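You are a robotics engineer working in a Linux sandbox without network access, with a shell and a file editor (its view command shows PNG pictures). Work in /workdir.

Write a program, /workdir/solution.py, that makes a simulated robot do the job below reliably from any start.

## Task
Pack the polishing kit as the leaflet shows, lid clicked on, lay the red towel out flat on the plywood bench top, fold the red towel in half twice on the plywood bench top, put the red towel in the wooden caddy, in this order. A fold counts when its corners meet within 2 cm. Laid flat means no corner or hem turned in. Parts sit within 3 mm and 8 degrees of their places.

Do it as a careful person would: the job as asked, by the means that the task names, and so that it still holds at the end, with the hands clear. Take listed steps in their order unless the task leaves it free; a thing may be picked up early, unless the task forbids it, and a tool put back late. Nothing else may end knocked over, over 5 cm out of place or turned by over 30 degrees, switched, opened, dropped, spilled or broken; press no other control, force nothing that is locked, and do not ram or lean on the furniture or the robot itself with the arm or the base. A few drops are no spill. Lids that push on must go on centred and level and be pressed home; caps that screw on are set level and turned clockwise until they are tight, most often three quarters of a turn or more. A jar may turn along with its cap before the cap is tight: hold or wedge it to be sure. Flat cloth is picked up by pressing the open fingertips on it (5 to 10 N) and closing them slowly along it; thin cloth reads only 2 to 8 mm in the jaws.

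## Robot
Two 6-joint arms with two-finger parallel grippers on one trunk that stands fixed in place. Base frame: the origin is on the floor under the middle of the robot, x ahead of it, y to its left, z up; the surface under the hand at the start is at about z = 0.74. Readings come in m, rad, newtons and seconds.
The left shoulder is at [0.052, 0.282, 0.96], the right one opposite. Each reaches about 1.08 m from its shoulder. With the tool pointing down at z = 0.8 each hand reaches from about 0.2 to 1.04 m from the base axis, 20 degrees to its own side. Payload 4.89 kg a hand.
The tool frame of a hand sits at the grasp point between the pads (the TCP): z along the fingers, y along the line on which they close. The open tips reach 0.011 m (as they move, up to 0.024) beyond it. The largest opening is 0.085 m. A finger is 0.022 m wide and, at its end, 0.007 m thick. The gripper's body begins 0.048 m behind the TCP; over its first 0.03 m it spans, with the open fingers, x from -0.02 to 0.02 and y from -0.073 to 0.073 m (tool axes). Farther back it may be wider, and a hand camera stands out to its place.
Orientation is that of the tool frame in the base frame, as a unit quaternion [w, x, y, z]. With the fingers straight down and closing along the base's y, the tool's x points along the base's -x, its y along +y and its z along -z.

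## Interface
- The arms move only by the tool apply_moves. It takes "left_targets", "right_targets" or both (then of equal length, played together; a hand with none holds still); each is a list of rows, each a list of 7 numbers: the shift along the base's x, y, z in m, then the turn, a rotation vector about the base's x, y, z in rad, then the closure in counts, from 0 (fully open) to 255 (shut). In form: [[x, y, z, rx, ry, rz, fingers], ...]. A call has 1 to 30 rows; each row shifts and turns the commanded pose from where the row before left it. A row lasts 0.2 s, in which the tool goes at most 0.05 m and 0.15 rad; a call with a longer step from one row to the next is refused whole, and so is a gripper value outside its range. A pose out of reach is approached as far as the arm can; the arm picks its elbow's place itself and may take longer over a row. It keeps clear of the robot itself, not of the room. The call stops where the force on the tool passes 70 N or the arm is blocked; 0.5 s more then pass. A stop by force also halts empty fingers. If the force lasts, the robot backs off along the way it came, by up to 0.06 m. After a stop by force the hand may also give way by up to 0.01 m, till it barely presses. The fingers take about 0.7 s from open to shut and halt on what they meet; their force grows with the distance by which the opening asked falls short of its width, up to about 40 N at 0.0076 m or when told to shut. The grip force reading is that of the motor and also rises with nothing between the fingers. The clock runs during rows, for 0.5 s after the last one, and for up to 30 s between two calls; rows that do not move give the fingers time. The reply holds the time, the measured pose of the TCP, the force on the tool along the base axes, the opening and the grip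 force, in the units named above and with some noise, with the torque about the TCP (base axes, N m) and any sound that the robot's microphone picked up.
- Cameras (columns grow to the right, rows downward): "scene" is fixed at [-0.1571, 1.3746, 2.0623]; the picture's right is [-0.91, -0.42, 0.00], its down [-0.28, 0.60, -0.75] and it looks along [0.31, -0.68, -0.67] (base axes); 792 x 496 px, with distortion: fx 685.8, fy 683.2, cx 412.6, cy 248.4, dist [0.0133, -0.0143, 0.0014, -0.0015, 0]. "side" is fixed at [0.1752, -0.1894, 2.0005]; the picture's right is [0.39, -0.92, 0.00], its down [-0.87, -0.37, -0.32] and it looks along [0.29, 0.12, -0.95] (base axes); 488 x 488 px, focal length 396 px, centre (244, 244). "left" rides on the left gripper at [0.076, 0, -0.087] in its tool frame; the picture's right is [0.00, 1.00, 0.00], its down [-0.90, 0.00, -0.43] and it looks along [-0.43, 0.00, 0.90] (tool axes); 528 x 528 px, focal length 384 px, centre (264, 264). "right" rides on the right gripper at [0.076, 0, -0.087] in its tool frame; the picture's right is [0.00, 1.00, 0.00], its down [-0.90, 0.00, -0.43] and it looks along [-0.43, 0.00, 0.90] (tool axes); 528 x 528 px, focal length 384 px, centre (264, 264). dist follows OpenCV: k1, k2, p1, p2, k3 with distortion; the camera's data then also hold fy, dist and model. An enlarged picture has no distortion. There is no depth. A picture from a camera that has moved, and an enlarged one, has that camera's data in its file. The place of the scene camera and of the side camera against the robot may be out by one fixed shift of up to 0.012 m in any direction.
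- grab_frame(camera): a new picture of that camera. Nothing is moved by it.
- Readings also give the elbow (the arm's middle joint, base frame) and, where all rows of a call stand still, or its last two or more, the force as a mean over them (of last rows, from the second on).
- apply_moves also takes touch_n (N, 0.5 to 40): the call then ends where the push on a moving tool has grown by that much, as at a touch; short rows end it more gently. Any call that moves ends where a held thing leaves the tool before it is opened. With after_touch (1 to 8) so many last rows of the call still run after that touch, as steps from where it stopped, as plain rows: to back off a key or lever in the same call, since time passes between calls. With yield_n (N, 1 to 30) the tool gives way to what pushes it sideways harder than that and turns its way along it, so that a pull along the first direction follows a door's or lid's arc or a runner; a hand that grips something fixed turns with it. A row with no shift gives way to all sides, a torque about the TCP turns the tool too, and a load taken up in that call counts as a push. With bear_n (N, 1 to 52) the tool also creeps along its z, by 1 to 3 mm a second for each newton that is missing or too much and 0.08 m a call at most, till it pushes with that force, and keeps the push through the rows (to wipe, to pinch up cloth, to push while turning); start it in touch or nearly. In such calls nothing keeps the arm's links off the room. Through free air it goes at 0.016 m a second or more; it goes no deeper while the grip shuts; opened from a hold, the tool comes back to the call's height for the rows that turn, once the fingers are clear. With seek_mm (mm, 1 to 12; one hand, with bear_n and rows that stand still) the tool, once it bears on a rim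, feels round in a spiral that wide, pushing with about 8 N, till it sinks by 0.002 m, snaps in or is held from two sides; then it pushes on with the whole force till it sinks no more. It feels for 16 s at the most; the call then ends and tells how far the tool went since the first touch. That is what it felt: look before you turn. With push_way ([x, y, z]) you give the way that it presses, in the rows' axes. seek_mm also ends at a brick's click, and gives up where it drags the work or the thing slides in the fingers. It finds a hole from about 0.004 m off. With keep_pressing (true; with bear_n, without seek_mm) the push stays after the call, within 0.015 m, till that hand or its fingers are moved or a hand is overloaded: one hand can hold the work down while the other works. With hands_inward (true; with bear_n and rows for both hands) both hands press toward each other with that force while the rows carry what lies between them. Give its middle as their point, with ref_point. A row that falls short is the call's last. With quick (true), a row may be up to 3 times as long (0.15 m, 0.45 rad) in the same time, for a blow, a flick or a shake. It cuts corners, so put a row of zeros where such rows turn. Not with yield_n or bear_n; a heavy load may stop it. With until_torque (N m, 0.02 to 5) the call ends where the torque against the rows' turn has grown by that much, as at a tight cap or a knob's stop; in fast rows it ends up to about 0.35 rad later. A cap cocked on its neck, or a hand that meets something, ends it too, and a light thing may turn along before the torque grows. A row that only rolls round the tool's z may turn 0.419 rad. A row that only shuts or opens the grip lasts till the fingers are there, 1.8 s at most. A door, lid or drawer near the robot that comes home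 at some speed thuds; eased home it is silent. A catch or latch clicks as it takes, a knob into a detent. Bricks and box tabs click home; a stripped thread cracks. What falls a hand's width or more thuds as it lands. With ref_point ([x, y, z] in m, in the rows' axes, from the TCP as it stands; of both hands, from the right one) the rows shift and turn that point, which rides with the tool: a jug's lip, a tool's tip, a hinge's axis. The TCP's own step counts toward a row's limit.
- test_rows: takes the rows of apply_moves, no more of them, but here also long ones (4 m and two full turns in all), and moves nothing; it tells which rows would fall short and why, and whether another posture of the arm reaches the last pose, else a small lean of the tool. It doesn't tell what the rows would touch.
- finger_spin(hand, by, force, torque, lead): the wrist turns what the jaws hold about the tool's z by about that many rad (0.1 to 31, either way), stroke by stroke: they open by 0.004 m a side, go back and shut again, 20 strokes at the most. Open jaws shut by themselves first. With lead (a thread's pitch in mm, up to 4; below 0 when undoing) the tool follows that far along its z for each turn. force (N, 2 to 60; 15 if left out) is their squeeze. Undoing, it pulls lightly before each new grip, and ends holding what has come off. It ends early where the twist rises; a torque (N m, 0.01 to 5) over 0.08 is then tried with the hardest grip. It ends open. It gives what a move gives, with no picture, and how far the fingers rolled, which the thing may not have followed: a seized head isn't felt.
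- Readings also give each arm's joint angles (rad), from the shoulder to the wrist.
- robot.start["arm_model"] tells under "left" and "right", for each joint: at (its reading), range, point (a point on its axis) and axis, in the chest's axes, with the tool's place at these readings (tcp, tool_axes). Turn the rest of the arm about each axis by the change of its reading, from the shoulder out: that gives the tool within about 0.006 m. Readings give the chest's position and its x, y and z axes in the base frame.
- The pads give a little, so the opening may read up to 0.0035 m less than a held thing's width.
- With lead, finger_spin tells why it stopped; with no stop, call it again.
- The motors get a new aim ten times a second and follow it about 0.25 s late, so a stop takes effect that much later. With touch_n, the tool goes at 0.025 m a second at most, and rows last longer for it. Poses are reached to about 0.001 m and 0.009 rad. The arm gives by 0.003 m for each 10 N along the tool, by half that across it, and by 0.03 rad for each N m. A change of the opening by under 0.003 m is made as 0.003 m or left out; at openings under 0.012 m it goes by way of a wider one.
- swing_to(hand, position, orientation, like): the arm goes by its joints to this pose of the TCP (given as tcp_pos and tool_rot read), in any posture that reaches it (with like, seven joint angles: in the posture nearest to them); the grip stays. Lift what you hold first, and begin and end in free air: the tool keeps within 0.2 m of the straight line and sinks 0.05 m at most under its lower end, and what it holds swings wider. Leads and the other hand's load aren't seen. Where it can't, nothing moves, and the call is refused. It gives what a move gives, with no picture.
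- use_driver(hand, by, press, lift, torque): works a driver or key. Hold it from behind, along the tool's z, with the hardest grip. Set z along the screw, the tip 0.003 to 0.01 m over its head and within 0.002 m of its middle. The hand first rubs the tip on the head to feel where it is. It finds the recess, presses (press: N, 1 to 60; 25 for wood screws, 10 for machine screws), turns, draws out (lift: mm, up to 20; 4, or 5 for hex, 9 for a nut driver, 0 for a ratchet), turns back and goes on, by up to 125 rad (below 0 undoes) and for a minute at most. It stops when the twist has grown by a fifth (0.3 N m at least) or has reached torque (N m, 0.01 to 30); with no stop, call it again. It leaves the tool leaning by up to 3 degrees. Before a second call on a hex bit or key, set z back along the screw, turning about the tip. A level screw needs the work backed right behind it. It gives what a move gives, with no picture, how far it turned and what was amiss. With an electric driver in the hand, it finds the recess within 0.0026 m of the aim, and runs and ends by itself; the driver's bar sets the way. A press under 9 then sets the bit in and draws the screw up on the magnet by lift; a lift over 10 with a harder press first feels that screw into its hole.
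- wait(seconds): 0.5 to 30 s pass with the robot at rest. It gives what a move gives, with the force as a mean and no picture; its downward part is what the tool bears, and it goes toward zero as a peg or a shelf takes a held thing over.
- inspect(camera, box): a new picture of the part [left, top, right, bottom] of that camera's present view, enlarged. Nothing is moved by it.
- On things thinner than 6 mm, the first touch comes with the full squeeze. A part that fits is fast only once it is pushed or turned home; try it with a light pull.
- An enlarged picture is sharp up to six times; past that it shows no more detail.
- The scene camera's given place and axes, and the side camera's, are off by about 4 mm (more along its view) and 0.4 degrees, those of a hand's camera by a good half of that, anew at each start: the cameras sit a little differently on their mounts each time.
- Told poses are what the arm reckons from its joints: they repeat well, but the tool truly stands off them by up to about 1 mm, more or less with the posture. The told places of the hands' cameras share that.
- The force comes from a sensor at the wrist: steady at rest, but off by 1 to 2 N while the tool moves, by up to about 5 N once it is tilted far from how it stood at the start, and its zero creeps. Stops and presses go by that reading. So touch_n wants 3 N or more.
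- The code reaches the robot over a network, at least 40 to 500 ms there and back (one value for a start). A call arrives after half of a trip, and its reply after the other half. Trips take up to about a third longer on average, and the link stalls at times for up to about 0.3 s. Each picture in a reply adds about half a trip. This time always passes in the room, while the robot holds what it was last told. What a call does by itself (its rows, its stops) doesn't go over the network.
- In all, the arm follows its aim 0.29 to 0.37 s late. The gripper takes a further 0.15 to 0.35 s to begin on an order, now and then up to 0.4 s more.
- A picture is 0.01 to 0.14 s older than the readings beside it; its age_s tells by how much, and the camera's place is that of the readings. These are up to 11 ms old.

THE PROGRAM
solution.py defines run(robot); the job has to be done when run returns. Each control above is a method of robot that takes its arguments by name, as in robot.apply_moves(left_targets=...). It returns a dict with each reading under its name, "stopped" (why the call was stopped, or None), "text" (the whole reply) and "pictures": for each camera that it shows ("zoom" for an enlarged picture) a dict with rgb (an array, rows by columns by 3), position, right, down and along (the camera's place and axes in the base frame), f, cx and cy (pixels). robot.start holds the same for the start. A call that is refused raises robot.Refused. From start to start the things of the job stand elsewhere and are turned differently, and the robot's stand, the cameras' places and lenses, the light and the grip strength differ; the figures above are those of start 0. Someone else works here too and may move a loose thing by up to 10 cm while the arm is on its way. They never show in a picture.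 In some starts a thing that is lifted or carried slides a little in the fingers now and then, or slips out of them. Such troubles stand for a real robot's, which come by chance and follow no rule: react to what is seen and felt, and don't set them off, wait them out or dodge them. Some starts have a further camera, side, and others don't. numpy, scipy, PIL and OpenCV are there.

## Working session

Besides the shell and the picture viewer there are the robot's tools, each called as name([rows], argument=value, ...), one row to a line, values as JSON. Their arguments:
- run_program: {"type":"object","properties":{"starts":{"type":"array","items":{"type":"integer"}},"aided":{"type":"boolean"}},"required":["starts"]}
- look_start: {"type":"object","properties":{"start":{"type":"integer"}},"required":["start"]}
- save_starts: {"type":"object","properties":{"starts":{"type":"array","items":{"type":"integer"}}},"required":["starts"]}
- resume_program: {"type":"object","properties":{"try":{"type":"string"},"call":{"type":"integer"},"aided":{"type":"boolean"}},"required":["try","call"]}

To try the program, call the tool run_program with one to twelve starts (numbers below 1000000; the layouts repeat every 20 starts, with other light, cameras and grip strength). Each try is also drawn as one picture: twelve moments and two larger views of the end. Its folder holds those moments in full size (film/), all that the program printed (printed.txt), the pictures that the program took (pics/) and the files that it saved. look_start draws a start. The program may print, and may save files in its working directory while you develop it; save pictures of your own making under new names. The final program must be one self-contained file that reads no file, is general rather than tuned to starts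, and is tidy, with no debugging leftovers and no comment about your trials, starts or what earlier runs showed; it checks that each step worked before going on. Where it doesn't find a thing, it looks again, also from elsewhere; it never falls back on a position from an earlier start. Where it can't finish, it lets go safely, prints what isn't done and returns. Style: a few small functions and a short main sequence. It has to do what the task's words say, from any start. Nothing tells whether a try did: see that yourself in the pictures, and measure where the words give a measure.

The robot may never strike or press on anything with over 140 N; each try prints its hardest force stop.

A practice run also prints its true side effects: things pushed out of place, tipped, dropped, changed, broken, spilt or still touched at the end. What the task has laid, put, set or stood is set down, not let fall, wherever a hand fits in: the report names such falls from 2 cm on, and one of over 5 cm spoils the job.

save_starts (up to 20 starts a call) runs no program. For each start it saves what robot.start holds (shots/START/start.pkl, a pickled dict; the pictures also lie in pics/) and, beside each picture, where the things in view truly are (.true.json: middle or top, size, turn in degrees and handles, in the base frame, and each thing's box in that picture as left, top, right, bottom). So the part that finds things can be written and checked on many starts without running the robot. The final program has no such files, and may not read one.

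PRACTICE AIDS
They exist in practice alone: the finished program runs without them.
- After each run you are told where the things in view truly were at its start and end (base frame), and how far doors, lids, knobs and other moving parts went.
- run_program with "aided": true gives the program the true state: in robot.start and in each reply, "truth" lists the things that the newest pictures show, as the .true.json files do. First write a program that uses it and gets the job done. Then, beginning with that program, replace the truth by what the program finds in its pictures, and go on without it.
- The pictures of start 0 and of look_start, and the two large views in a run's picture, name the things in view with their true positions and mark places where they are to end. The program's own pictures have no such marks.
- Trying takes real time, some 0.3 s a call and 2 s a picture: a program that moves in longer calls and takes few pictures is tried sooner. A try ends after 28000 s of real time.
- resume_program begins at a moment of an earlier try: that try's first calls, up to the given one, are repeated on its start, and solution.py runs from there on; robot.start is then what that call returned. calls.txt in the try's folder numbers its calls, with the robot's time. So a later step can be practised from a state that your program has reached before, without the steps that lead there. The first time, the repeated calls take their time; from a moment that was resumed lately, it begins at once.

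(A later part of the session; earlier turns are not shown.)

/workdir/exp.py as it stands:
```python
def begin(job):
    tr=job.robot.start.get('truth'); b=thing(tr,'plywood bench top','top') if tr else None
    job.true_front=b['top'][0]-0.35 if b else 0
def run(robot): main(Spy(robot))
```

run_program(starts=[0,10,1,7], aided=true)

```text
start 0: the program ran to its end; ended at 591 s after 316 calls; force stops 0; side effects: none; picture: runs/046_start0/film.png
truly, at the start (base frame, m): wooden caddy middle [0.595, -0.324, 0.755], turned -96.0 degrees; wax tin middle [0.707, -0.134, 0.755], turned -45.0 degrees; round waxing brush middle [0.563, -0.15, 0.776], turned -95.0 degrees; phial of polish middle [0.395, -0.145, 0.776], turned -18.0 degrees; carnauba stick middle [0.437, -0.082, 0.765], turned 133.0 degrees; tin lid middle [0.604, -0.01, 0.745], turned 83.0 degrees; red towel middle [0.523, 0.196, 0.744], its own corners [[0.484, 0.167, 0.742], [0.386, 0.011, 0.741], [0.522, 0.238, 0.742], [0.672, 0.373, 0.741]], 68% lying open; plywood bench top top [0.69, 0.015, 0.74], turned -90.0 degrees; wooden caddy top [0.559, -0.32, 0.745], turned -96.0 degrees; leaflet middle [0.907, -0.102, 0.873], turned -88.0 degrees
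truly, at the end (base frame, m): wooden caddy middle [0.595, -0.324, 0.755], turned -96.0 degrees; wax tin middle [0.716, -0.259, 0.767], turned -44.0 degrees; round waxing brush middle [0.708, -0.323, 0.788], turned -4.0 degrees; phial of polish middle [0.702, -0.377, 0.788], turned 62.0 degrees; carnauba stick middle [0.697, -0.424, 0.777], turned 41.0 degrees; tin lid middle [0.716, -0.259, 0.779], turned 83.0 degrees; red towel middle [0.349, 0.037, 0.717], its own corners [[0.333, -0.043, 0.645], [0.337, -0.042, 0.657], [0.339, -0.041, 0.659], [0.329, -0.04, 0.646]], 14% lying open; plywood bench top top [0.69, 0.015, 0.74], turned -90.0 degrees; wooden caddy top [0.559, -0.32, 0.745], turned -96.0 degrees
.965 area 0.948 diag 460 466
#196 FOLDS 0 open 0.990 top 4 box 328x324 fill 0.961 area 0.964 diag 460 466
#196 front [1.]
#203 slid open 1.000 top 4 box 329x326 fill 0.956 area 0.970 diag 459 465
#203 overhang [19.  17.7] true [  17.   17. -100. -100.]
#210 slid open 0.980 top 5 box 330x325 fill 0.948 area 0.959 diag 458 463
#210 overhang [22.3 22.8] true [  20.   19. -100. -100.]
#218 fold -0.300 0.700 (0.3, 0)
    shut w 1.6 2.0 x [-13 -14 307 306] y [-24 298 -22 307] z [20 22  1  1] far moved [[-2, 0], [-2, 1]]
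    down w 1.6 2.0 x [ 5  5 21 19] y [-24 299 -22 306] z [29 32  1  1] far moved [[0, 0], [-1, 0]]
#237 FOLDS 1 open 0.500 top 11 box 329x162 fill 0.959 area 0.483 GAP 7 [[1, -3], [5, -6]]
#237 front [0.5]
#244 FOLDS 1 open 0.510 top 11 box 327x163 fill 0.955 area 0.480 GAP 7 [[4, 2], [6, 4]]
#244 front [1.]
#251 slid open 0.510 top 8 box 329x166 fill 0.938 area 0.486 GAP 6 [[3, 2], [4, 5]]
#251 overhang [20.2 20. ] true [  23.   19. -100. -100.]
#259 fold -0.300 0.600 (-0.3, -0.3)
#264 ! apply_moves stopped in row 5 (right hand): the held thing left the tool; the commanded pose is now the measured one []
    shut w 2.8 2.4 x [-12 -10 303 306] y [136 141 142 143] z [22 21  1  3] far moved [[-4, 0], [-4, -1]]
    down w 2.4 2.4 x [ 6  6 10 14] y [136 141 140 141] z [33 29  1  3] far moved [[-4, 1], [-3, 0]]
#279 FOLDS 2 open 0.250 top 19 box 170x166 fill 0.949 area 0.253 GAP 14 [[14, 2], [3, 1], [14, -1]]
#279 front [-29.]
#285 ! apply_moves stopped in row 3 (right hand): the held thing left the tool; the commanded pose is now the measured one []
#288 FOLDS 2 open 0.270 top 20 box 169x167 fill 0.957 area 0.255 GAP 14 [[-14, -2], [-3, -1], [-13, 1]]
#288 front [-59.]
#295 slid open 0.140 top 21 box 169x78 fill 0.960 area 0.120 GAP 10 [[-4, 2], [5, 1], [6, 2]]
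#295 overhang [36.4 34.5] true [12.  8.  3.  2.]
#302 slid open 0.140 top 22 box 169x78 fill 0.950 area 0.119 GAP 10 [[-4, 3], [4, 2], [6, 2]]
#302 overhang [36.6 35.8] true [11.  7.  3.  1.]
#309 slid open 0.140 top 22 box 170x77 fill 0.961 area 0.118 GAP 10 [[-4, 3], [4, 1], [6, 2]]
#309 overhang [37.4 35.5] true [11.  7.  3.  1.]
Trying again: the towel does not slide to the bench's edge
#312 FOLDS 2 open 0.140 top 22 box 170x70 fill 0.960 area 0.108 GAP 10 [[-4, 3], [4, 1], [6, 2]]
Trying again: the towel does not lie neatly
#315 FOLDS 2 open 0.140 top 22 box 170x70 fill 0.953 area 0.108 GAP 10 [[-4, 3], [4, 1], [6, 2]]
Stopped: the towel does not lie neatly. Not done: put it in the caddy

start 10: the program ran to its end; ended at 702 s after 307 calls; force stops 0; side effects: none; picture: runs/046_start10/film.png
truly, at the start (base frame, m): wooden caddy middle [0.634, -0.356, 0.755], turned 8.0 degrees; wax tin middle [0.715, -0.032, 0.755], turned 105.0 degrees; round waxing brush middle [0.514, -0.144, 0.776], turned 138.0 degrees; phial of polish middle [0.372, 0.093, 0.776], turned 69.0 degrees; carnauba stick middle [0.446, -0.052, 0.765], turned 125.0 degrees; tin lid middle [0.661, -0.138, 0.745], turned 99.0 degrees; red towel middle [0.558, 0.226, 0.744], its own corners [[0.532, 0.184, 0.742], [0.494, 0.005, 0.741], [0.543, 0.265, 0.742], [0.636, 0.444, 0.741]], 68% lying open; plywood bench top top [0.69, 0.015, 0.74], turned -90.0 degrees; wooden caddy top [0.639, -0.392, 0.745], turned 8.0 degrees; leaflet middle [0.907, -0.124, 0.873], turned -94.0 degrees
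truly, at the end (base frame, m): wooden caddy middle [0.634, -0.355, 0.755], turned 8.0 degrees; wax tin middle [0.543, -0.254, 0.767], turned 101.0 degrees; round waxing brush middle [0.605, -0.246, 0.788], turned 137.0 degrees; phial of polish middle [0.66, -0.239, 0.788], turned 68.0 degrees; carnauba stick middle [0.708, -0.232, 0.777], turned 126.0 degrees; tin lid middle [0.543, -0.254, 0.779], turned 157.0 degrees; red towel middle [0.349, 0.04, 0.718], its own corners [[0.333, -0.034, 0.648], [0.337, -0.028, 0.647], [0.339, -0.041, 0.658], [0.328, -0.035, 0.649]], 14% lying open; plywood bench top top [0.69, 0.015, 0.74], turned -90.0 degrees; wooden caddy top [0.639, -0.392, 0.745], turned 8.0 degrees
en 0.980 top 9 box 324x320 fill 0.951 area 0.931 diag 456 463
#177 front [3.5]
#184 slid open 1.000 top 9 box 327x324 fill 0.941 area 0.942 diag 456 463
#184 overhang [17.3 17.2] true [  12.   10. -100. -100.]
#191 slid open 0.990 top 9 box 325x322 fill 0.947 area 0.936 diag 456 463
#191 overhang [22.5 21.4] true [  16.   15. -100. -100.]
#199 fold -0.300 0.700 (0.3, 0)
    shut w 2.0 1.7 x [-11 -10 312 305] y [-27 296 -20 306] z [15 18  1  5] far moved [[0, 0], [-2, 1]]
    down w 2.0 1.7 x [ 6  5 23 23] y [-27 297 -24 302] z [27 28  1  5] far moved [[0, 0], [5, 1]]
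#218 FOLDS 1 open 0.510 top 13 box 325x159 fill 0.964 area 0.469 GAP 8 [[-7, -4], [0, -6]]
#218 front [3.5]
#225 FOLDS 1 open 0.510 top 13 box 324x160 fill 0.956 area 0.469 GAP 8 [[4, -7], [6, -1]]
#225 front [3.5]
#232 slid open 0.520 top 13 box 329x160 fill 0.959 area 0.477 GAP 7 [[5, -6], [6, -1]]
#232 overhang [19.6 17.1] true [  17.   11. -100. -100.]
#239 slid open 0.520 top 13 box 328x159 fill 0.965 area 0.474 GAP 7 [[5, -6], [6, 0]]
#239 overhang [23.7 22.9] true [  23.   17. -100. -100.]
#247 fold -0.300 0.600 (-0.3, -0.3)
#252 ! apply_moves stopped in row 5 (right hand): the held thing left the tool; the commanded pose is now the measured one []
    shut w 3.3 2.6 x [-14 -11 304 300] y [131 130 128 135] z [25 23  2  1] far moved [[-5, -4], [-4, -3]]
    down w 2.6 2.6 x [ 7  6 21 16] y [131 130 130 137] z [36 30  3  1] far moved [[-3, -3], [-3, -2]]
#267 FOLDS 2 open 0.260 top 24 box 167x164 fill 0.931 area 0.242 GAP 9 [[5, -6], [8, -5], [8, -1]]
#267 front [-26.5]
#275 FOLDS 2 open 0.260 top 22 box 166x164 fill 0.949 area 0.245 GAP 8 [[-6, 6], [-8, 4], [-7, 1]]
#275 front [-56.5]
#282 slid open 0.150 top 20 box 166x86 fill 0.936 area 0.128 GAP 11 [[3, 3], [-5, -2], [6, -5]]
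#282 overhang [34.4 30.3] true [10.  5.  2. -1.]
#289 slid open 0.140 top 20 box 166x85 fill 0.912 area 0.123 GAP 11 [[-4, -5], [-8, -6], [2, -11]]
#289 overhang [38.6 31.2] true [10.  6.  2. -0.]
#296 slid open 0.140 top 19 box 166x86 fill 0.895 area 0.121 GAP 13 [[-4, -6], [-9, -7], [2, -13]]
#296 overhang [41.1 32.8] true [12.  7.  3.  1.]
Trying again: the towel does not slide to the bench's edge
#301 FOLDS 2 open 0.140 top 19 box 166x80 fill 0.909 area 0.116 GAP 13 [[-4, -6], [-9, -7], [2, -13]]
Trying again: the towel does not lie neatly
#306 FOLDS 2 open 0.140 top 19 box 166x80 fill 0.907 area 0.115 GAP 13 [[-4, -6], [-9, -7], [2, -13]]
Stopped: the towel does not lie neatly. Not done: put it in the caddy

start 1: the program ran to its end; ended at 738 s after 332 calls; force stops 0; side effects: none; picture: runs/046_start1/film.png
truly, at the start (base frame, m): wooden caddy middle [0.749, -0.358, 0.755], turned -2.0 degrees; wax tin middle [0.777, -0.127, 0.755], turned -88.0 degrees; round waxing brush middle [0.739, -0.043, 0.776], turned 24.0 degrees; phial of polish middle [0.561, -0.261, 0.776], turned -47.0 degrees; carnauba stick middle [0.521, -0.15, 0.765], turned 50.0 degrees; tin lid middle [0.668, -0.132, 0.745], turned -139.0 degrees; red towel middle [0.634, 0.195, 0.744], its own corners [[0.594, 0.167, 0.742], [0.493, 0.013, 0.741], [0.634, 0.237, 0.742], [0.787, 0.369, 0.741]], 68% lying open; plywood bench top top [0.79, -0.035, 0.74], turned -90.0 degrees; wooden caddy top [0.748, -0.395, 0.745], turned -2.0 degrees
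truly, at the end (base frame, m): wooden caddy middle [0.748, -0.359, 0.755], turned -1.0 degrees; wax tin middle [0.674, -0.245, 0.767], turned -65.0 degrees; round waxing brush middle [0.737, -0.247, 0.788], turned 25.0 degrees; phial of polish middle [0.791, -0.248, 0.788], turned -47.0 degrees; carnauba stick middle [0.84, -0.249, 0.777], turned 50.0 degrees; tin lid middle [0.674, -0.245, 0.779], turned -82.0 degrees; red towel middle [0.577, 0.037, 0.741], its own corners [[0.418, 0.117, 0.734], [0.741, 0.109, 0.743], [0.742, 0.112, 0.741], [0.421, 0.124, 0.728]], 50% lying open; plywood bench top top [0.79, -0.035, 0.74], turned -90.0 degrees; wooden caddy top [0.747, -0.396, 0.745], turned -1.0 degrees
 324x323 fill 0.961 area 0.946 diag 462 462
#203 front [0.5]
#212 slid open 0.990 top 5 box 331x327 fill 0.937 area 0.957 diag 463 461
#212 overhang [17.6 17.4] true [  15.   13. -100. -100.]
#221 slid open 0.990 top 5 box 329x326 fill 0.942 area 0.954 diag 462 461
#221 overhang [20.6 22.4] true [  18.   17. -100. -100.]
#228 fold -0.300 0.700 (0, 0)
    shut w 1.8 2.1 x [-11  -9 308 313] y [-23 301 -28 299] z [18 14  1  3] far moved [[-5, -3], [0, -1]]
    down w 1.8 1.8 x [ 5  1 26 21] y [-23 301 -23 302] z [28 27  1  4] far moved [[5, -2], [0, -2]]
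#247 FOLDS 1 open 0.510 top 14 box 329x160 fill 0.958 area 0.477 GAP 9 [[-4, 0], [-9, 0]]
#247 front [0.5]
#252 ! apply_moves stopped in row 3 (right hand): the held thing left the tool; the commanded pose is now the measured one []
#255 FOLDS 1 open 0.510 top 14 box 328x163 fill 0.948 area 0.478 GAP 9 [[-1, -3], [0, -9]]
#255 front [1.]
#262 slid open 0.510 top 14 box 333x162 fill 0.948 area 0.484 GAP 10 [[-1, -4], [-2, -10]]
#262 overhang [21.6 19.5] true [  16.   14. -100. -100.]
#268 fold -0.300 0.700 (-0.3, -0.3)
    shut w 7.3 3.5 x [-15 -11 303 305] y [129 133 125 128] z [21 14  3  1] far moved [[-10, 0], [-9, -1]]
Trying again: the hem does not lie flat between the fingers
#284 FOLDS 1 open 0.500 top 13 box 330x161 fill 0.944 area 0.474 GAP 8 [[-1, -3], [-4, -7]]
#284 front [-1.]
#291 slid open 0.500 top 14 box 328x161 fill 0.947 area 0.473 GAP 8 [[-1, -3], [-4, -8]]
#291 overhang [29.3 25.8] true [  22.   18. -100. -100.]
#298 slid open 0.500 top 14 box 328x161 fill 0.948 area 0.474 GAP 8 [[-1, -3], [-3, -8]]
#298 overhang [29.9 26.2] true [  22.   19. -100. -100.]
#305 slid open 0.500 top 14 box 328x161 fill 0.948 area 0.474 GAP 7 [[-1, -3], [-3, -7]]
#305 overhang [29.5 25.9] true [  22.   19. -100. -100.]
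Trying again: the towel does not slide to the bench's edge
#310 FOLDS 1 open 0.500 top 14 box 327x161 fill 0.951 area 0.472 GAP 7 [[-1, -3], [-3, -7]]
#310 front [0.]
#317 slid open 0.500 top 14 box 327x161 fill 0.950 area 0.474 GAP 8 [[-1, -3], [-3, -8]]
#317 overhang [30.5 26.6] true [  22.   19. -100. -100.]
#324 slid open 0.500 top 14 box 328x162 fill 0.946 area 0.475 GAP 7 [[-1, -3], [-3, -7]]
#324 overhang [30.8 26.7] true [  22.   19. -100. -100.]
#331 slid open 0.500 top 14 box 328x162 fill 0.947 area 0.475 GAP 7 [[-1, -3], [-3, -7]]
#331 overhang [30.6 26.9] true [  22.   19. -100. -100.]
Stopped: the towel does not slide to the bench's edge. Not done: fold it again; put it in the caddy

start 7: the program ran to its end; ended at 608 s after 307 calls; force stops 0; side effects: none; picture: runs/046_start7/film.png
truly, at the start (base frame, m): wooden caddy middle [0.691, -0.268, 0.755], turned -91.0 degrees; wax tin middle [0.771, -0.011, 0.755], turned 172.0 degrees; round waxing brush middle [0.864, -0.079, 0.776], turned -67.0 degrees; phial of polish middle [0.599, -0.038, 0.776], turned 176.0 degrees; carnauba stick middle [0.666, -0.061, 0.765], turned 42.0 degrees; tin lid middle [0.766, -0.098, 0.745], turned 88.0 degrees; red towel middle [0.695, 0.205, 0.744], its own corners [[0.652, 0.18, 0.742], [0.539, 0.035, 0.741], [0.698, 0.247, 0.742], [0.861, 0.366, 0.741]], 68% lying open; plywood bench top top [0.84, 0.015, 0.74], turned -90.0 degrees; wooden caddy top [0.655, -0.268, 0.745], turned -91.0 degrees
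truly, at the end (base frame, m): wooden caddy middle [0.692, -0.267, 0.755], turned -91.0 degrees; wax tin middle [0.805, -0.192, 0.767], turned 138.0 degrees; round waxing brush middle [0.804, -0.254, 0.788], turned 132.0 degrees; phial of polish middle [0.803, -0.309, 0.788], turned 92.0 degrees; carnauba stick middle [0.802, -0.357, 0.777], turned -47.0 degrees; tin lid middle [0.805, -0.192, 0.779], turned 145.0 degrees; red towel middle [0.504, 0.047, 0.721], its own corners [[0.483, -0.029, 0.66], [0.488, -0.03, 0.658], [0.493, -0.031, 0.659], [0.478, -0.029, 0.663]], 15% lying open; plywood bench top top [0.84, 0.015, 0.74], turned -90.0 degrees; wooden caddy top [0.655, -0.266, 0.745], turned -91.0 degrees
phial [ 1.4 -0.6  3.6]
#149 inhand wax stick 0.917 [ 2.4 -0.  -0. ] true [ 0.5 -0.1  3. ] [50.]
#160 spread open 0.680 top 25 box 436x215 fill 0.732 area 0.650 GAP 81 [[-46, -67]]
#176 spread open 0.400 top 32 box 402x196 fill 0.483 area 0.359 diag 226 443
#185 spread open 0.950 top 19 box 324x324 fill 0.915 area 0.907 diag 465 436
#194 spread open 0.990 top 7 box 325x323 fill 0.960 area 0.949 diag 459 465
#197 FOLDS 0 open 0.990 top 7 box 329x324 fill 0.959 area 0.968 diag 459 465
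#197 front [-1.5]
#204 slid open 0.990 top 5 box 330x328 fill 0.953 area 0.973 diag 458 464
#204 overhang [16.9 18.9] true [  19.   15. -100. -100.]
#211 slid open 0.970 top 4 box 329x323 fill 0.955 area 0.956 diag 455 462
#211 overhang [21.9 23. ] true [  19.   18. -100. -100.]
#214 fold -0.300 0.900 (0, 0)
    shut w 2.0 2.0 x [-13 -13 309 309] y [-23 299 -21 308] z [15 17  1  1] far moved [[0, -1], [0, 0]]
    down w 2.0 2.0 x [ 5  3 20 22] y [-22 300 -23 305] z [30 31  1  1] far moved [[0, -1], [2, -1]]
#233 FOLDS 1 open 0.500 top 11 box 329x162 fill 0.958 area 0.482 GAP 5 [[2, -1], [-1, -5]]
#233 front [-1.]
#240 FOLDS 1 open 0.500 top 11 box 329x162 fill 0.958 area 0.482 GAP 4 [[2, 2], [4, -1]]
#240 front [-1.5]
#247 slid open 0.510 top 11 box 333x163 fill 0.953 area 0.488 GAP 4 [[2, 1], [4, -1]]
#247 overhang [19.4 18.4] true [  20.   16. -100. -100.]
#248 fold -0.300 1.000 (-0.3, -0.3)
    shut w 2.4 3.2 x [ -8  -9 313 315] y [138 135 132 133] z [11 10  1  4] far moved [[0, 0], [0, 0]]
    down w 2.4 2.4 x [ 4  4 18 19] y [138 136 141 143] z [22 26  1  4] far moved [[1, 2], [0, 3]]
#267 FOLDS 2 open 0.260 top 21 box 171x163 fill 0.947 area 0.250 GAP 5 [[1, 2], [-2, -2], [-4, -1]]
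#267 front [-31.5]
#275 FOLDS 2 open 0.260 top 21 box 169x164 fill 0.956 area 0.251 GAP 5 [[-1, -2], [2, 1], [4, 1]]
#275 front [-61.5]
#282 slid open 0.150 top 22 box 171x92 fill 0.945 area 0.140 GAP 15 [[5, -1], [-5, 1], [-10, 1]]
#282 overhang [23.6 20.9] true [12.  7.  2. -3.]
#286 stow 0.015 [-1.    0.03] [-1.6 -0.   0. ]
    shut w 85.2 0.0 x [53 58 68 63] y [-64 -64 -66 -65] z [-77 -80 -81 -82] far moved [[0, 0], [0, 0]]
Trying again: the hem does not lie flat between the fingers
#303 FOLDS 2 open 0.150 top 22 box 170x87 fill 0.951 area 0.134 GAP 15 [[5, -1], [-5, 1], [-10, 1]]
Trying again: the towel does not lie neatly
#306 FOLDS 2 open 0.150 top 22 box 172x84 fill 0.947 area 0.129 GAP 15 [[5, -1], [-5, 1], [-10, 1]]
Stopped: the towel does not lie neatly. Not done: put it in the caddy
```

```bash
cd /workdir; wc -l src/*.py devlib.py exp.py; cat src/a_motion.py
```

```text
  276 src/a_motion.py
  236 src/b_vision.py
  357 src/c_kit.py
  203 src/d_towel.py
  201 src/e_fold.py
   41 src/f_main.py
   73 devlib.py
    4 exp.py
 1391 total
"""Pack the polishing kit, spread the red towel, fold it twice and lay it in the caddy.

A pose is [x, y, z, yaw, pitch, roll] of a TCP in the base frame; at zero angles the fingers point
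down and close along y. Lengths are in metres, angles in radians.
"""
from dataclasses import dataclass, field
from itertools import product

import cv2
import numpy as np
from scipy import ndimage
from scipy.optimize import least_squares
from scipy.spatial.transform import Rotation

LEFT, RIGHT = HANDS = ("left", "right")
SIDE, OTHER = {LEFT: 1, RIGHT: -1}, {LEFT: RIGHT, RIGHT: LEFT}
DOWN = Rotation.from_quat([0, 1, 0, 0])
UP = np.array([0.0, 0.0, 1.0])
AHEAD, ASIDE = np.eye(2)
BENCH = 0.74
OPEN = 0.085
LENS = np.array([0.076, 0.0, -0.087])       # hand camera, in the tool frame
PARKED = {LEFT: (0.36, 0.46, 1.05, 0, 0, 0), RIGHT: (0.40, -0.30, 1.05, 0, 0, 0)}


class Trouble(Exception):
    """A step did not work."""


# ---------------------------------------------------------------- geometry

def unit(v):
    return np.asarray(v, float) / np.linalg.norm(v)


def across(v):
    """The level vector a quarter turn to the left of v."""
    return np.array([-v[1], v[0]])


def heading(angle):
    return np.array([np.cos(angle), np.sin(angle)])


def bearing(v):
    return np.arctan2(v[1], v[0])


def at(xy, height=0.0):
    """The point at this height over the bench."""
    return np.array([xy[0], xy[1], BENCH + height])


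def attitude(angles):
    return Rotation.from_euler("ZYX", angles) * DOWN


def posed(point, offset, angles):
    """The pose that brings a point of the tool frame (offset) to a point of the base frame."""
    return np.r_[point - attitude(angles).apply(np.array(offset, float)), angles]


def shifted(pose, shift):
    return np.r_[pose[:3] + shift, pose[3:]]


def steps_along(poses):
    """The shift and the turn from each pose to the next."""
    turns = attitude(poses[:, 3:])
    return np.c_[np.diff(poses[:, :3], axis=0), (turns[1:] * turns[:-1].inv()).as_rotvec()]


def tip_reach(width):
    """How far the fingertips stand beyond the TCP at this opening."""
    return np.sqrt(0.0575 ** 2 - (width / 2 - 0.0055) ** 2) - 0.033


def arm_balls(hand, pose):
    """Spare reach of the arm at this pose, and balls (x, y, z, radius) that cover wrist and forearm."""
    along = attitude(pose[3:]).apply(UP)
    shoulder = np.array([0.06, 0.42 * SIDE[hand], 0.96])
    third = pose[:3] - 0.242 * along
    span = third - shoulder
    swing = bearing(span) + SIDE[hand] * np.arcsin(min(1, 0.134 / np.hypot(*span[:2])))
    normal = np.r_[across(heading(swing)), 0]
    back = -unit(np.cross(along, normal))
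    second = third + 0.1 * back
    first = second + 0.134 * SIDE[hand] * normal
    stretch = np.linalg.norm(first - shoulder)
    elbow = (shoulder + first) / 2 + np.sqrt(max(0, 0.167 - stretch ** 2 / 4)) * np.cross(unit(first - shoulder), normal)
    centres = [third, second + 0.02 * back, first + 0.015 * SIDE[hand] * normal, *np.linspace(first, elbow, 5)[1:]]
    return 0.817 - stretch, np.c_[centres, [0.06] * 7]


# ---------------------------------------------------------------- motion

class Arms:
    """Moves the hands along waypoints, always starting from where they are measured to be."""

    def __init__(self, robot):
        self.robot = robot
        self.now = robot.start
        self.clicked = False
        self.asked = {hand: OPEN if self.width(hand) > 0.08 else 0.0 for hand in HANDS}

    def pose(self, hand):
        turn = Rotation.from_quat(np.roll(self.now[hand + "_tool_rot"], -1))
        return np.r_[self.now[hand + "_tcp_pos"], (turn * DOWN.inv()).as_euler("ZYX")]

    def width(self, hand):
        return self.now[hand + "_grip_width"]

    def force(self, hand):
        return np.array(self.now[hand + "_force"])

    def send(self, steps, widths, **options):
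        """Play steps and openings for each hand; tell whether all of them ran."""
        rows = {hand + "_targets": np.c_[steps[hand], 255 * (1 - np.array(widths[hand]) / OPEN)].tolist()
                for hand in steps}
        for first in range(0, len(next(iter(rows.values()))), 30):
            chunk = {name: part[first:first + 30] for name, part in rows.items()}
            self.now = self.robot.apply_moves(**chunk, **options)
            self.clicked |= any(line.startswith("heard") and ("snap" in line or "click" in line)
                                for line in self.now["text"].splitlines())
            if self.now["stopped"]:
                return False
        return True

    def move(self, paths, step=0.04, width=None, rest=0, **options):
        """Lead the hands together through their waypoints, at most `step` a row."""
        tracks = {hand: [self.pose(hand)] for hand in paths}
        for goals in zip(*paths.values()):
            legs = [np.array(goal, float) - tracks[hand][-1] for hand, goal in zip(paths, goals)]
            count = 1 + int(max(max(np.linalg.norm(leg[:3]) / step,
                                    np.abs(leg[3:]).sum() / min(0.14, 6 * step + 0.02)) for leg in legs))
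            for hand, leg in zip(paths, legs):
                tracks[hand] += list(tracks[hand][-1] + np.outer(np.arange(1, count + 1) / count, leg))
        steps, widths = {}, {}
        for hand, track in tracks.items():
            steps[hand] = steps_along(np.array(track + track[-1:] * rest))
            if width is not None:
                self.asked[hand] = width
            widths[hand] = [self.asked[hand]] * len(steps[hand])
        return self.send(steps, widths, **options)

    def lead(self, paths, **options):
        """Move, and make sure that the hands get there."""
        if not self.move(paths, **options) or not self.stand_at({hand: path[-1] for hand, path in paths.items()}):
            note("miss", *[self.pose(hand)[:3] - poses[-1][:3] for hand, poses in paths.items()], [l[:130] for l in self.now["text"].splitlines() if "short" in l])
            raise Trouble(self.now["stopped"] or "a hand does not get to its place")

    def stand_at(self, poses):
        return all(np.linalg.norm(self.pose(hand)[:3] - pose[:3]) < 0.007 for hand, pose in poses.items())

    def reaches(self, paths):
        """Whether the arms can get through these waypoints."""
        rows = {}
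        for hand, path in paths.items():
            steps = steps_along(np.array([self.pose(hand), *path]))
            rows[hand + "_targets"] = np.c_[steps, np.zeros(len(steps))].tolist()
        return "short" not in self.robot.test_rows(**rows)["text"]

    def go(self, hand, *waypoints, **options):
        return self.move({hand: waypoints}, **options)

    def settle(self, hand, pose):
        """Correct the last fraction of a millimetre; tell whether the pose is reached."""
        for _ in range(3):
            if np.linalg.norm(self.pose(hand)[:2] - pose[:2]) < 0.0004:
                break
            self.go(hand, pose, step=0.01, rest=1)
        return np.linalg.norm(self.pose(hand)[:3] - pose[:3]) < 0.003

    def jaws(self, hands, width, rows=1, **options):
        """Change the opening evenly over some rows while the hands stand still."""
        widths = {hand: np.linspace(self.asked[hand], width, rows + 1)[1:] for hand in hands}
        self.asked.update(dict.fromkeys(hands, width))
        return self.send({hand: np.zeros((rows, 6)) for hand in hands}, widths, **options)

    def raise_by(self, hands, height, **options):
        return self.move({hand: [shifted(self.pose(hand), height * UP)] for hand in hands}, **options)

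    def travel(self, goals, over=0.12, **options):
        """Rise until the TCPs are `over` the bench, cross, and come down to the goals."""
        paths = {}
        for hand, goal in goals.items():
            ends = [self.pose(hand), np.array(goal, float)]
            paths[hand] = [shifted(end, max(0, BENCH + over - end[2]) * UP) for end in ends] + ends[1:]
        there = self.move(paths, **options) and self.stand_at(goals)
        if not there: note("travel", [l[:150] for l in self.now["text"].splitlines() if "short" in l])
        return there

    def park(self, *hands):
        if not self.stand_at({hand: PARKED[hand] for hand in hands}):
            self.travel({hand: PARKED[hand] for hand in hands}, 0.15, width=OPEN)


# ---------------------------------------------------------------- keeping clear

CADDY_HALF = np.array([0.118, 0.155])
CADDY_TOP, BLOCK_TOP, SOCKET_FLOOR, TRAY_FLOOR = 0.030, 0.027, 0.012, 0.005
BLOCK_EDGE, SOCKET_ROW = 0.075, 0.112       # across the caddy, from its middle
TRAY = (0.0, -0.037)


def to_caddy(caddy, xy):
    along = heading(caddy[2])
    return (xy - caddy[:2]) @ np.c_[along, across(along)]


def from_caddy(caddy, xy):
    along = heading(caddy[2])
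    return caddy[:2] + np.asarray(xy) @ np.array([along, across(along)])


def hand_balls(pose, width):
    """Balls (x, y, z, radius) that cover fingers, gripper and camera; the fingertips come first."""
    half, tip = width / 2, tip_reach(width)
    balls = [(x, side * y, z, radius) for x, y, z, radius in [
        (-0.008, half + 0.004, tip - 0.004, 0.004), (0.008, half + 0.004, tip - 0.004, 0.004),
        (0, half + 0.004, tip - 0.022, 0.011), (0, half + 0.012, tip - 0.045, 0.016),
        (0, 0.05, -0.065, 0.024)] for side in (-1, 1)]
    balls = np.array(balls + [(0, 0, -0.07, 0.025), (0, 0, -0.12, 0.045), (0.085, 0, -0.1, 0.03)])
    return np.c_[pose[:3] + attitude(pose[3:]).apply(balls[:, :3]), balls[:, 3]]


@dataclass
class Room:
    """What has been seen of the surroundings."""
    front: float = 0.3                      # x of the bench's near edge
    wall: float = -0.58                     # y of the bench's right edge, where the wall begins
    leaflet: float = 0.8                    # x of the leaflet's foot
    caddy: np.ndarray = None                # x, y, yaw
    places: dict = field(default_factory=dict)      # for each part, its foot and its axis
    towel: list = field(default_factory=list)       # points that the towel covers

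    def level(self, xy):
        """The height of what a thing at this place rests on."""
        if self.caddy is None or (np.abs(local := to_caddy(self.caddy, xy[:2])) > CADDY_HALF).any():
            return 0.0
        return BLOCK_TOP if local[1] > BLOCK_EDGE else TRAY_FLOOR

    def home(self):
        """Where the flat towel's middle is in good reach of both hands and clear of the caddy."""
        corners = from_caddy(self.caddy, CADDY_HALF * list(product((-1, 1), repeat=2)))
        return np.array([self.front + 0.2, max(0.04, corners[:, 1].max() + 0.2, HOMEY)])

    def obstacles(self, points, ignore=()):
        """For each low obstacle, the points' level distance from it and their height over it."""
        local = to_caddy(self.caddy, points[:, :2])
        outside = (np.abs(local) - CADDY_HALF).max(axis=1)
        inside = np.minimum(-outside - 0.008, BLOCK_EDGE - local[:, 1])
        found = [] if "caddy" in ignore else [(np.maximum(outside, inside), points[:, 2] - BENCH - CADDY_TOP)]
        for part, (foot, axis) in self.places.items():
            if part not in ignore:
                along = np.clip((points[:, :2] - foot[:2]) @ axis[:2], 0, part.height)
                aside = np.linalg.norm(points[:, :2] - foot[:2] - np.outer(along, axis[:2]), axis=1)
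                top = foot[2] + (part.height if axis[2] > 0.5 else part.radius)
                found.append((aside - part.radius, points[:, 2] - top))
        return found

    def clearance(self, hand, pose, width, ignore=()):
        """The least room left to hand and wrist at this pose; spare reach counts as room too."""
        spare, arm = arm_balls(hand, pose)
        balls = np.r_[hand_balls(pose, width), arm]
        x, y, z, radius = balls.T
        gaps = [y - self.wall, 0.8 * (self.leaflet - x) + 0.58 * (z - BENCH), np.where(radius > 0.02, z - BENCH, 1)]
        gaps += [np.maximum(aside, above) for aside, above in self.obstacles(balls, ignore)]
        return min(spare - 0.005, (np.array(gaps) - radius).min())

    def best_pose(self, hand, options, width, ignore=(), enough=0.02):
        """Of (pose, cost) options, the cheapest one that leaves room; and its worth."""
        worths = [min(self.clearance(hand, pose, width, ignore), enough) - cost for pose, cost in options]
        return options[int(np.argmax(worths))][0], max(worths)
```

```bash
cd /workdir; cat src/d_towel.py
```

```text
# ---------------------------------------------------------------- seeing the towel

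TOWEL = 0.326
DIAGONAL = TOWEL * np.sqrt(2)
PINCH = 0.045


def outline_in(view, height=0.002):
    """The outline of the towel as this picture shows it, in points a millimetre apart, or None."""
    cell, corner = 0.001, np.array([0.2, -0.8])
    mask = np.uint8(view.chart(view.shares["towel"], corner, (1000, 1500), cell, height) > 0.5)
    contours = [contour for contour in cv2.findContours(mask, cv2.RETR_EXTERNAL, cv2.CHAIN_APPROX_NONE)[0]
                if cv2.contourArea(contour) > 5000]
    return corner + cell * max(contours, key=cv2.contourArea)[:, 0, ::-1] if contours else None


def area_of(outline):
    return cv2.contourArea(np.float32(outline))


def box_of(outline):
    """The smallest rectangle round the outline: its middle and its half sides, the longer one first."""
    corners = cv2.boxPoints(cv2.minAreaRect(np.float32(outline))).astype(float)
    return corners.mean(axis=0), *sorted(np.diff(corners[:3], axis=0) / 2, key=np.linalg.norm, reverse=True)


def look_down(job, hand, xy, span):
    """Bring this hand's camera over the point, high enough to take in a span; the other hand stands back."""
    offset = LENS + max(0.35, 1.45 * span) * np.array([-0.22, 0, 0.975])
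    options = [(posed(at(xy), offset, (yaw, lean, 0)), 0.03 * abs(lean - 0.2) + 0.002 * abs(yaw))
               for yaw, lean in product((-0.5, 0, 0.5), LEANS)]
    job.arms.park(OTHER[hand])
    job.arms.travel({hand: job.room.best_pose(hand, options, OPEN)[0]}, 0.15, width=OPEN, rest=2)
    return job.look(hand)


def see_towel(job, hand, near, span):
    """The whole outline of the towel, which is first looked for near this point, and the view of it."""
    for y in (0.2, -0.1, 0.4, 0.1, 0.2):
        view = look_down(job, hand, near, span)
        outline = outline_in(view)
        if outline is not None and in_sight(view, np.c_[outline, [BENCH] * len(outline)]).all():
            return outline, view
        near, span = (job.room.front + 0.2, y) if outline is None else box_of(outline)[0], min(1.25 * span, 0.6)
    raise Trouble("cannot see the whole towel")


@dataclass
class Tip:
    """A point of the outline, the way from it into the cloth, and the angle of the outline there."""
    point: np.ndarray
    inward: np.ndarray
    angle: float

    @classmethod
    def at(cls, outline, index):
        rays = np.roll(outline, -index, axis=0) - outline[index]
        beyond = np.flatnonzero(np.linalg.norm(rays, axis=1) > 0.045)
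        first, second = unit(rays[beyond[0]]), unit(rays[beyond[-1]])
        return cls(outline[index], unit(first + second + 1e-9), np.arccos(np.clip(first @ second, -1, 1)))

    def inset(self, depth):
        return self.point + depth * self.inward


def tips_of(outline):
    """The ends of the outline's longest chord, and the points farthest to either side of it."""
    hull = cv2.convexHull(np.float32(outline), returnPoints=False)[:, 0]
    spans = np.linalg.norm(outline[hull, None] - outline[hull], axis=2)
    ends = hull[list(np.unravel_index(spans.argmax(), spans.shape))]
    aside = outline @ across(outline[ends[1]] - outline[ends[0]])
    return [[Tip.at(outline, index) for index in pair] for pair in (ends, (aside.argmin(), aside.argmax()))]


# ---------------------------------------------------------------- handling the towel

def share_out(points):
    """Which hand takes which of two points."""
    return dict(zip(HANDS, sorted(points, key=lambda point: -point[1] - 0.3 * point[0])))


def tip_pose(point, angles):
    """The pose that has the lower edge of the shut fingertips at this point."""
    return posed(point + 0.011 * abs(np.sin(angles[1])) * UP, (0, 0, tip_reach(0.0)), angles)


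def gap_between(left, right):
    """The room between the two hands and wrists at these poses."""
    first, second = [np.r_[hand_balls(pose, PINCH), arm_balls(hand, pose)[1]] for hand, pose in zip(HANDS, (left, right))]
    return (np.linalg.norm(first[:, None, :3] - second[:, :3], axis=2) - first[:, None, 3] - second[:, 3]).min()


def rate_routes(room, routes, turns=(-np.pi, 0, np.pi)):
    """Ways (worth, poses by hand) of following routes of (fingertip point, yaw), with the hands turned and leaning."""
    options = []
    for hand, route in routes.items():
        plans = [[tip_pose(point, (yaw + turn, lean, 0)) for point, yaw in route] for turn, lean in product(turns, LEANS)]
        rated = [(min(0.02, *(room.clearance(hand, pose, 0.03) for pose in poses)) - 0.015 * abs(poses[0][4])
                  - 0.002 * abs(poses[0][3]), poses) for poses in plans if max(abs(pose[3]) for pose in poses) < 2.2]
        options.append(sorted(rated, key=lambda option: -option[0])[:20])
    for choice in product(*options):
        ratings, paths = zip(*choice)
        yield sum(ratings) + min(0.05, *map(gap_between, *paths)) - 0.05, dict(zip(routes, paths))


def plan_routes(job, routes, **options):
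    """The best poses for these routes that the arms can follow."""
    refused = []
    for worth, plan in sorted(rate_routes(job.room, routes, **options), key=lambda way: -way[0]):
        angles = np.array([poses[0][3:] for poses in plan.values()])
        if worth > -0.04 and all(np.abs(angles - other).max() > 0.15 for other in refused):
            if job.arms.reaches({hand: [shifted(poses[0], 0.12 * UP), *poses] for hand, poses in plan.items()}):
                if refused or worth < -0.005: note("plan", float(worth), len(refused))
                return plan
            refused.append(angles)
    raise Trouble("the towel lies out of reach")


def jaw_yaw(closing):
    """The yaw, within a quarter turn of zero, at which the jaws close along this direction."""
    return bearing(closing) % np.pi - np.pi / 2


def press_on(job, poses, width, force):
    """Set the fingertips on the cloth at these poses."""
    arms = job.arms
    arms.travel({hand: shifted(pose, 0.05 * UP) for hand, pose in poses.items()}, 0.12, width=width, rest=1)
    arms.lead({hand: [shifted(pose, 0.006 * UP)] for hand, pose in poses.items()}, step=0.02)
    arms.jaws(list(poses), width, rows=6, bear_n=force, push_way=[0, 0, -1])


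def drag(job, plan, width, force):
    """Slide the cloth under the fingertips from the first poses of the plan to the second."""
    arms = job.arms
    press_on(job, {hand: poses[0] for hand, poses in plan.items()}, width, force)
    arms.move({hand: [np.r_[poses[1][:2], arms.pose(hand)[2], poses[1][3:]]] for hand, poses in plan.items()},
              step=0.009, bear_n=force, push_way=[0, 0, -1])
    for _ in range(2):
        if arms.raise_by(list(plan), 0.04, step=0.02):
            break


def pinch(job, poses, width):
    """Gather the cloth between the fingertips at these poses; a hand that stays empty opens wider."""
    arms, empty, force = job.arms, list(poses), 7
    for wider in (0, 0.008, 0.016, 0.004):
        press_on(job, {hand: poses[hand] for hand in empty}, width + wider, force)
        for _ in range(3):
            arms.asked.update({hand: min(OPEN, max(0.0, arms.width(hand))) for hand in empty})
            if arms.jaws(empty, 0.0, rows=9, bear_n=force, push_way=[0, 0, -1]):
                break
        empty = [hand for hand in empty if arms.width(hand) < 0.0006]
        if not empty:
            return
    raise Trouble("the towel does not come between the fingers")


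def release(job, width=0.04):
    """Open both hands and lift them off the cloth."""
    job.arms.jaws(HANDS, width, rows=4)
    job.arms.move({hand: [shifted(job.arms.pose(hand), height * UP) for height in (0.01, 0.02, 0.05)] for hand in HANDS},
                  step=0.02)


def tent(job, ends):
    """Lift the towel by two opposite corners, so that the other two fall out, and set it down again."""
    spots = share_out([tip.inset(0.035) for tip in ends])
    yaw = jaw_yaw(across(spots[LEFT] - spots[RIGHT]))
    plan = plan_routes(job, {hand: [(at(spot, z), yaw) for z in (0, 0.14, 0.005)] for hand, spot in spots.items()})
    pinch(job, {hand: poses[0] for hand, poses in plan.items()}, 0.04)
    for stage in (1, 2):
        job.arms.move({hand: [poses[stage]] for hand, poses in plan.items()}, step=0.02)
    release(job)


def smooth(job, tips, way):
    """Draw two opposite corners apart under the fingertips, to where they lie when the towel is ready for folding."""
    spots = share_out([tip.inset(0.03) for tip in tips])
    reach = (DIAGONAL / 2 - 0.03) * unit([np.sign(way[0] * way[1]) or 1, 1])
    reach *= np.sign(reach @ (spots[LEFT] - spots[RIGHT]))
    routes = {hand: [(at(spot), 0), (at(job.room.home() + SIDE[hand] * reach), 0)] for hand, spot in spots.items()}
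    drag(job, plan_routes(job, routes, turns=np.arange(-1.6, 1.7, 0.4)), 0.0, 4)


def spread(job):
    """Open the towel out and smooth it until it lies as a full square."""
    middle = job.room.front + 0.21, 0.2
    for _ in range(10):
        outline, _ = see_towel(job, LEFT, middle, DIAGONAL)
        (ends, sides), middle = tips_of(outline), box_of(outline)[0]
        chord, sharp = ends[1].point - ends[0].point, max(tip.angle for tip in sides) < 1.85
        tw('spread', outline)
        if sharp and area_of(outline) > 0.945 * TOWEL ** 2:
            return
        if sharp:
            smooth(job, sides, across(chord))
        elif np.linalg.norm(chord) > DIAGONAL - 0.025:
            tent(job, ends)
        else:
            smooth(job, ends, chord)
    raise Trouble("the towel does not lie flat")
```

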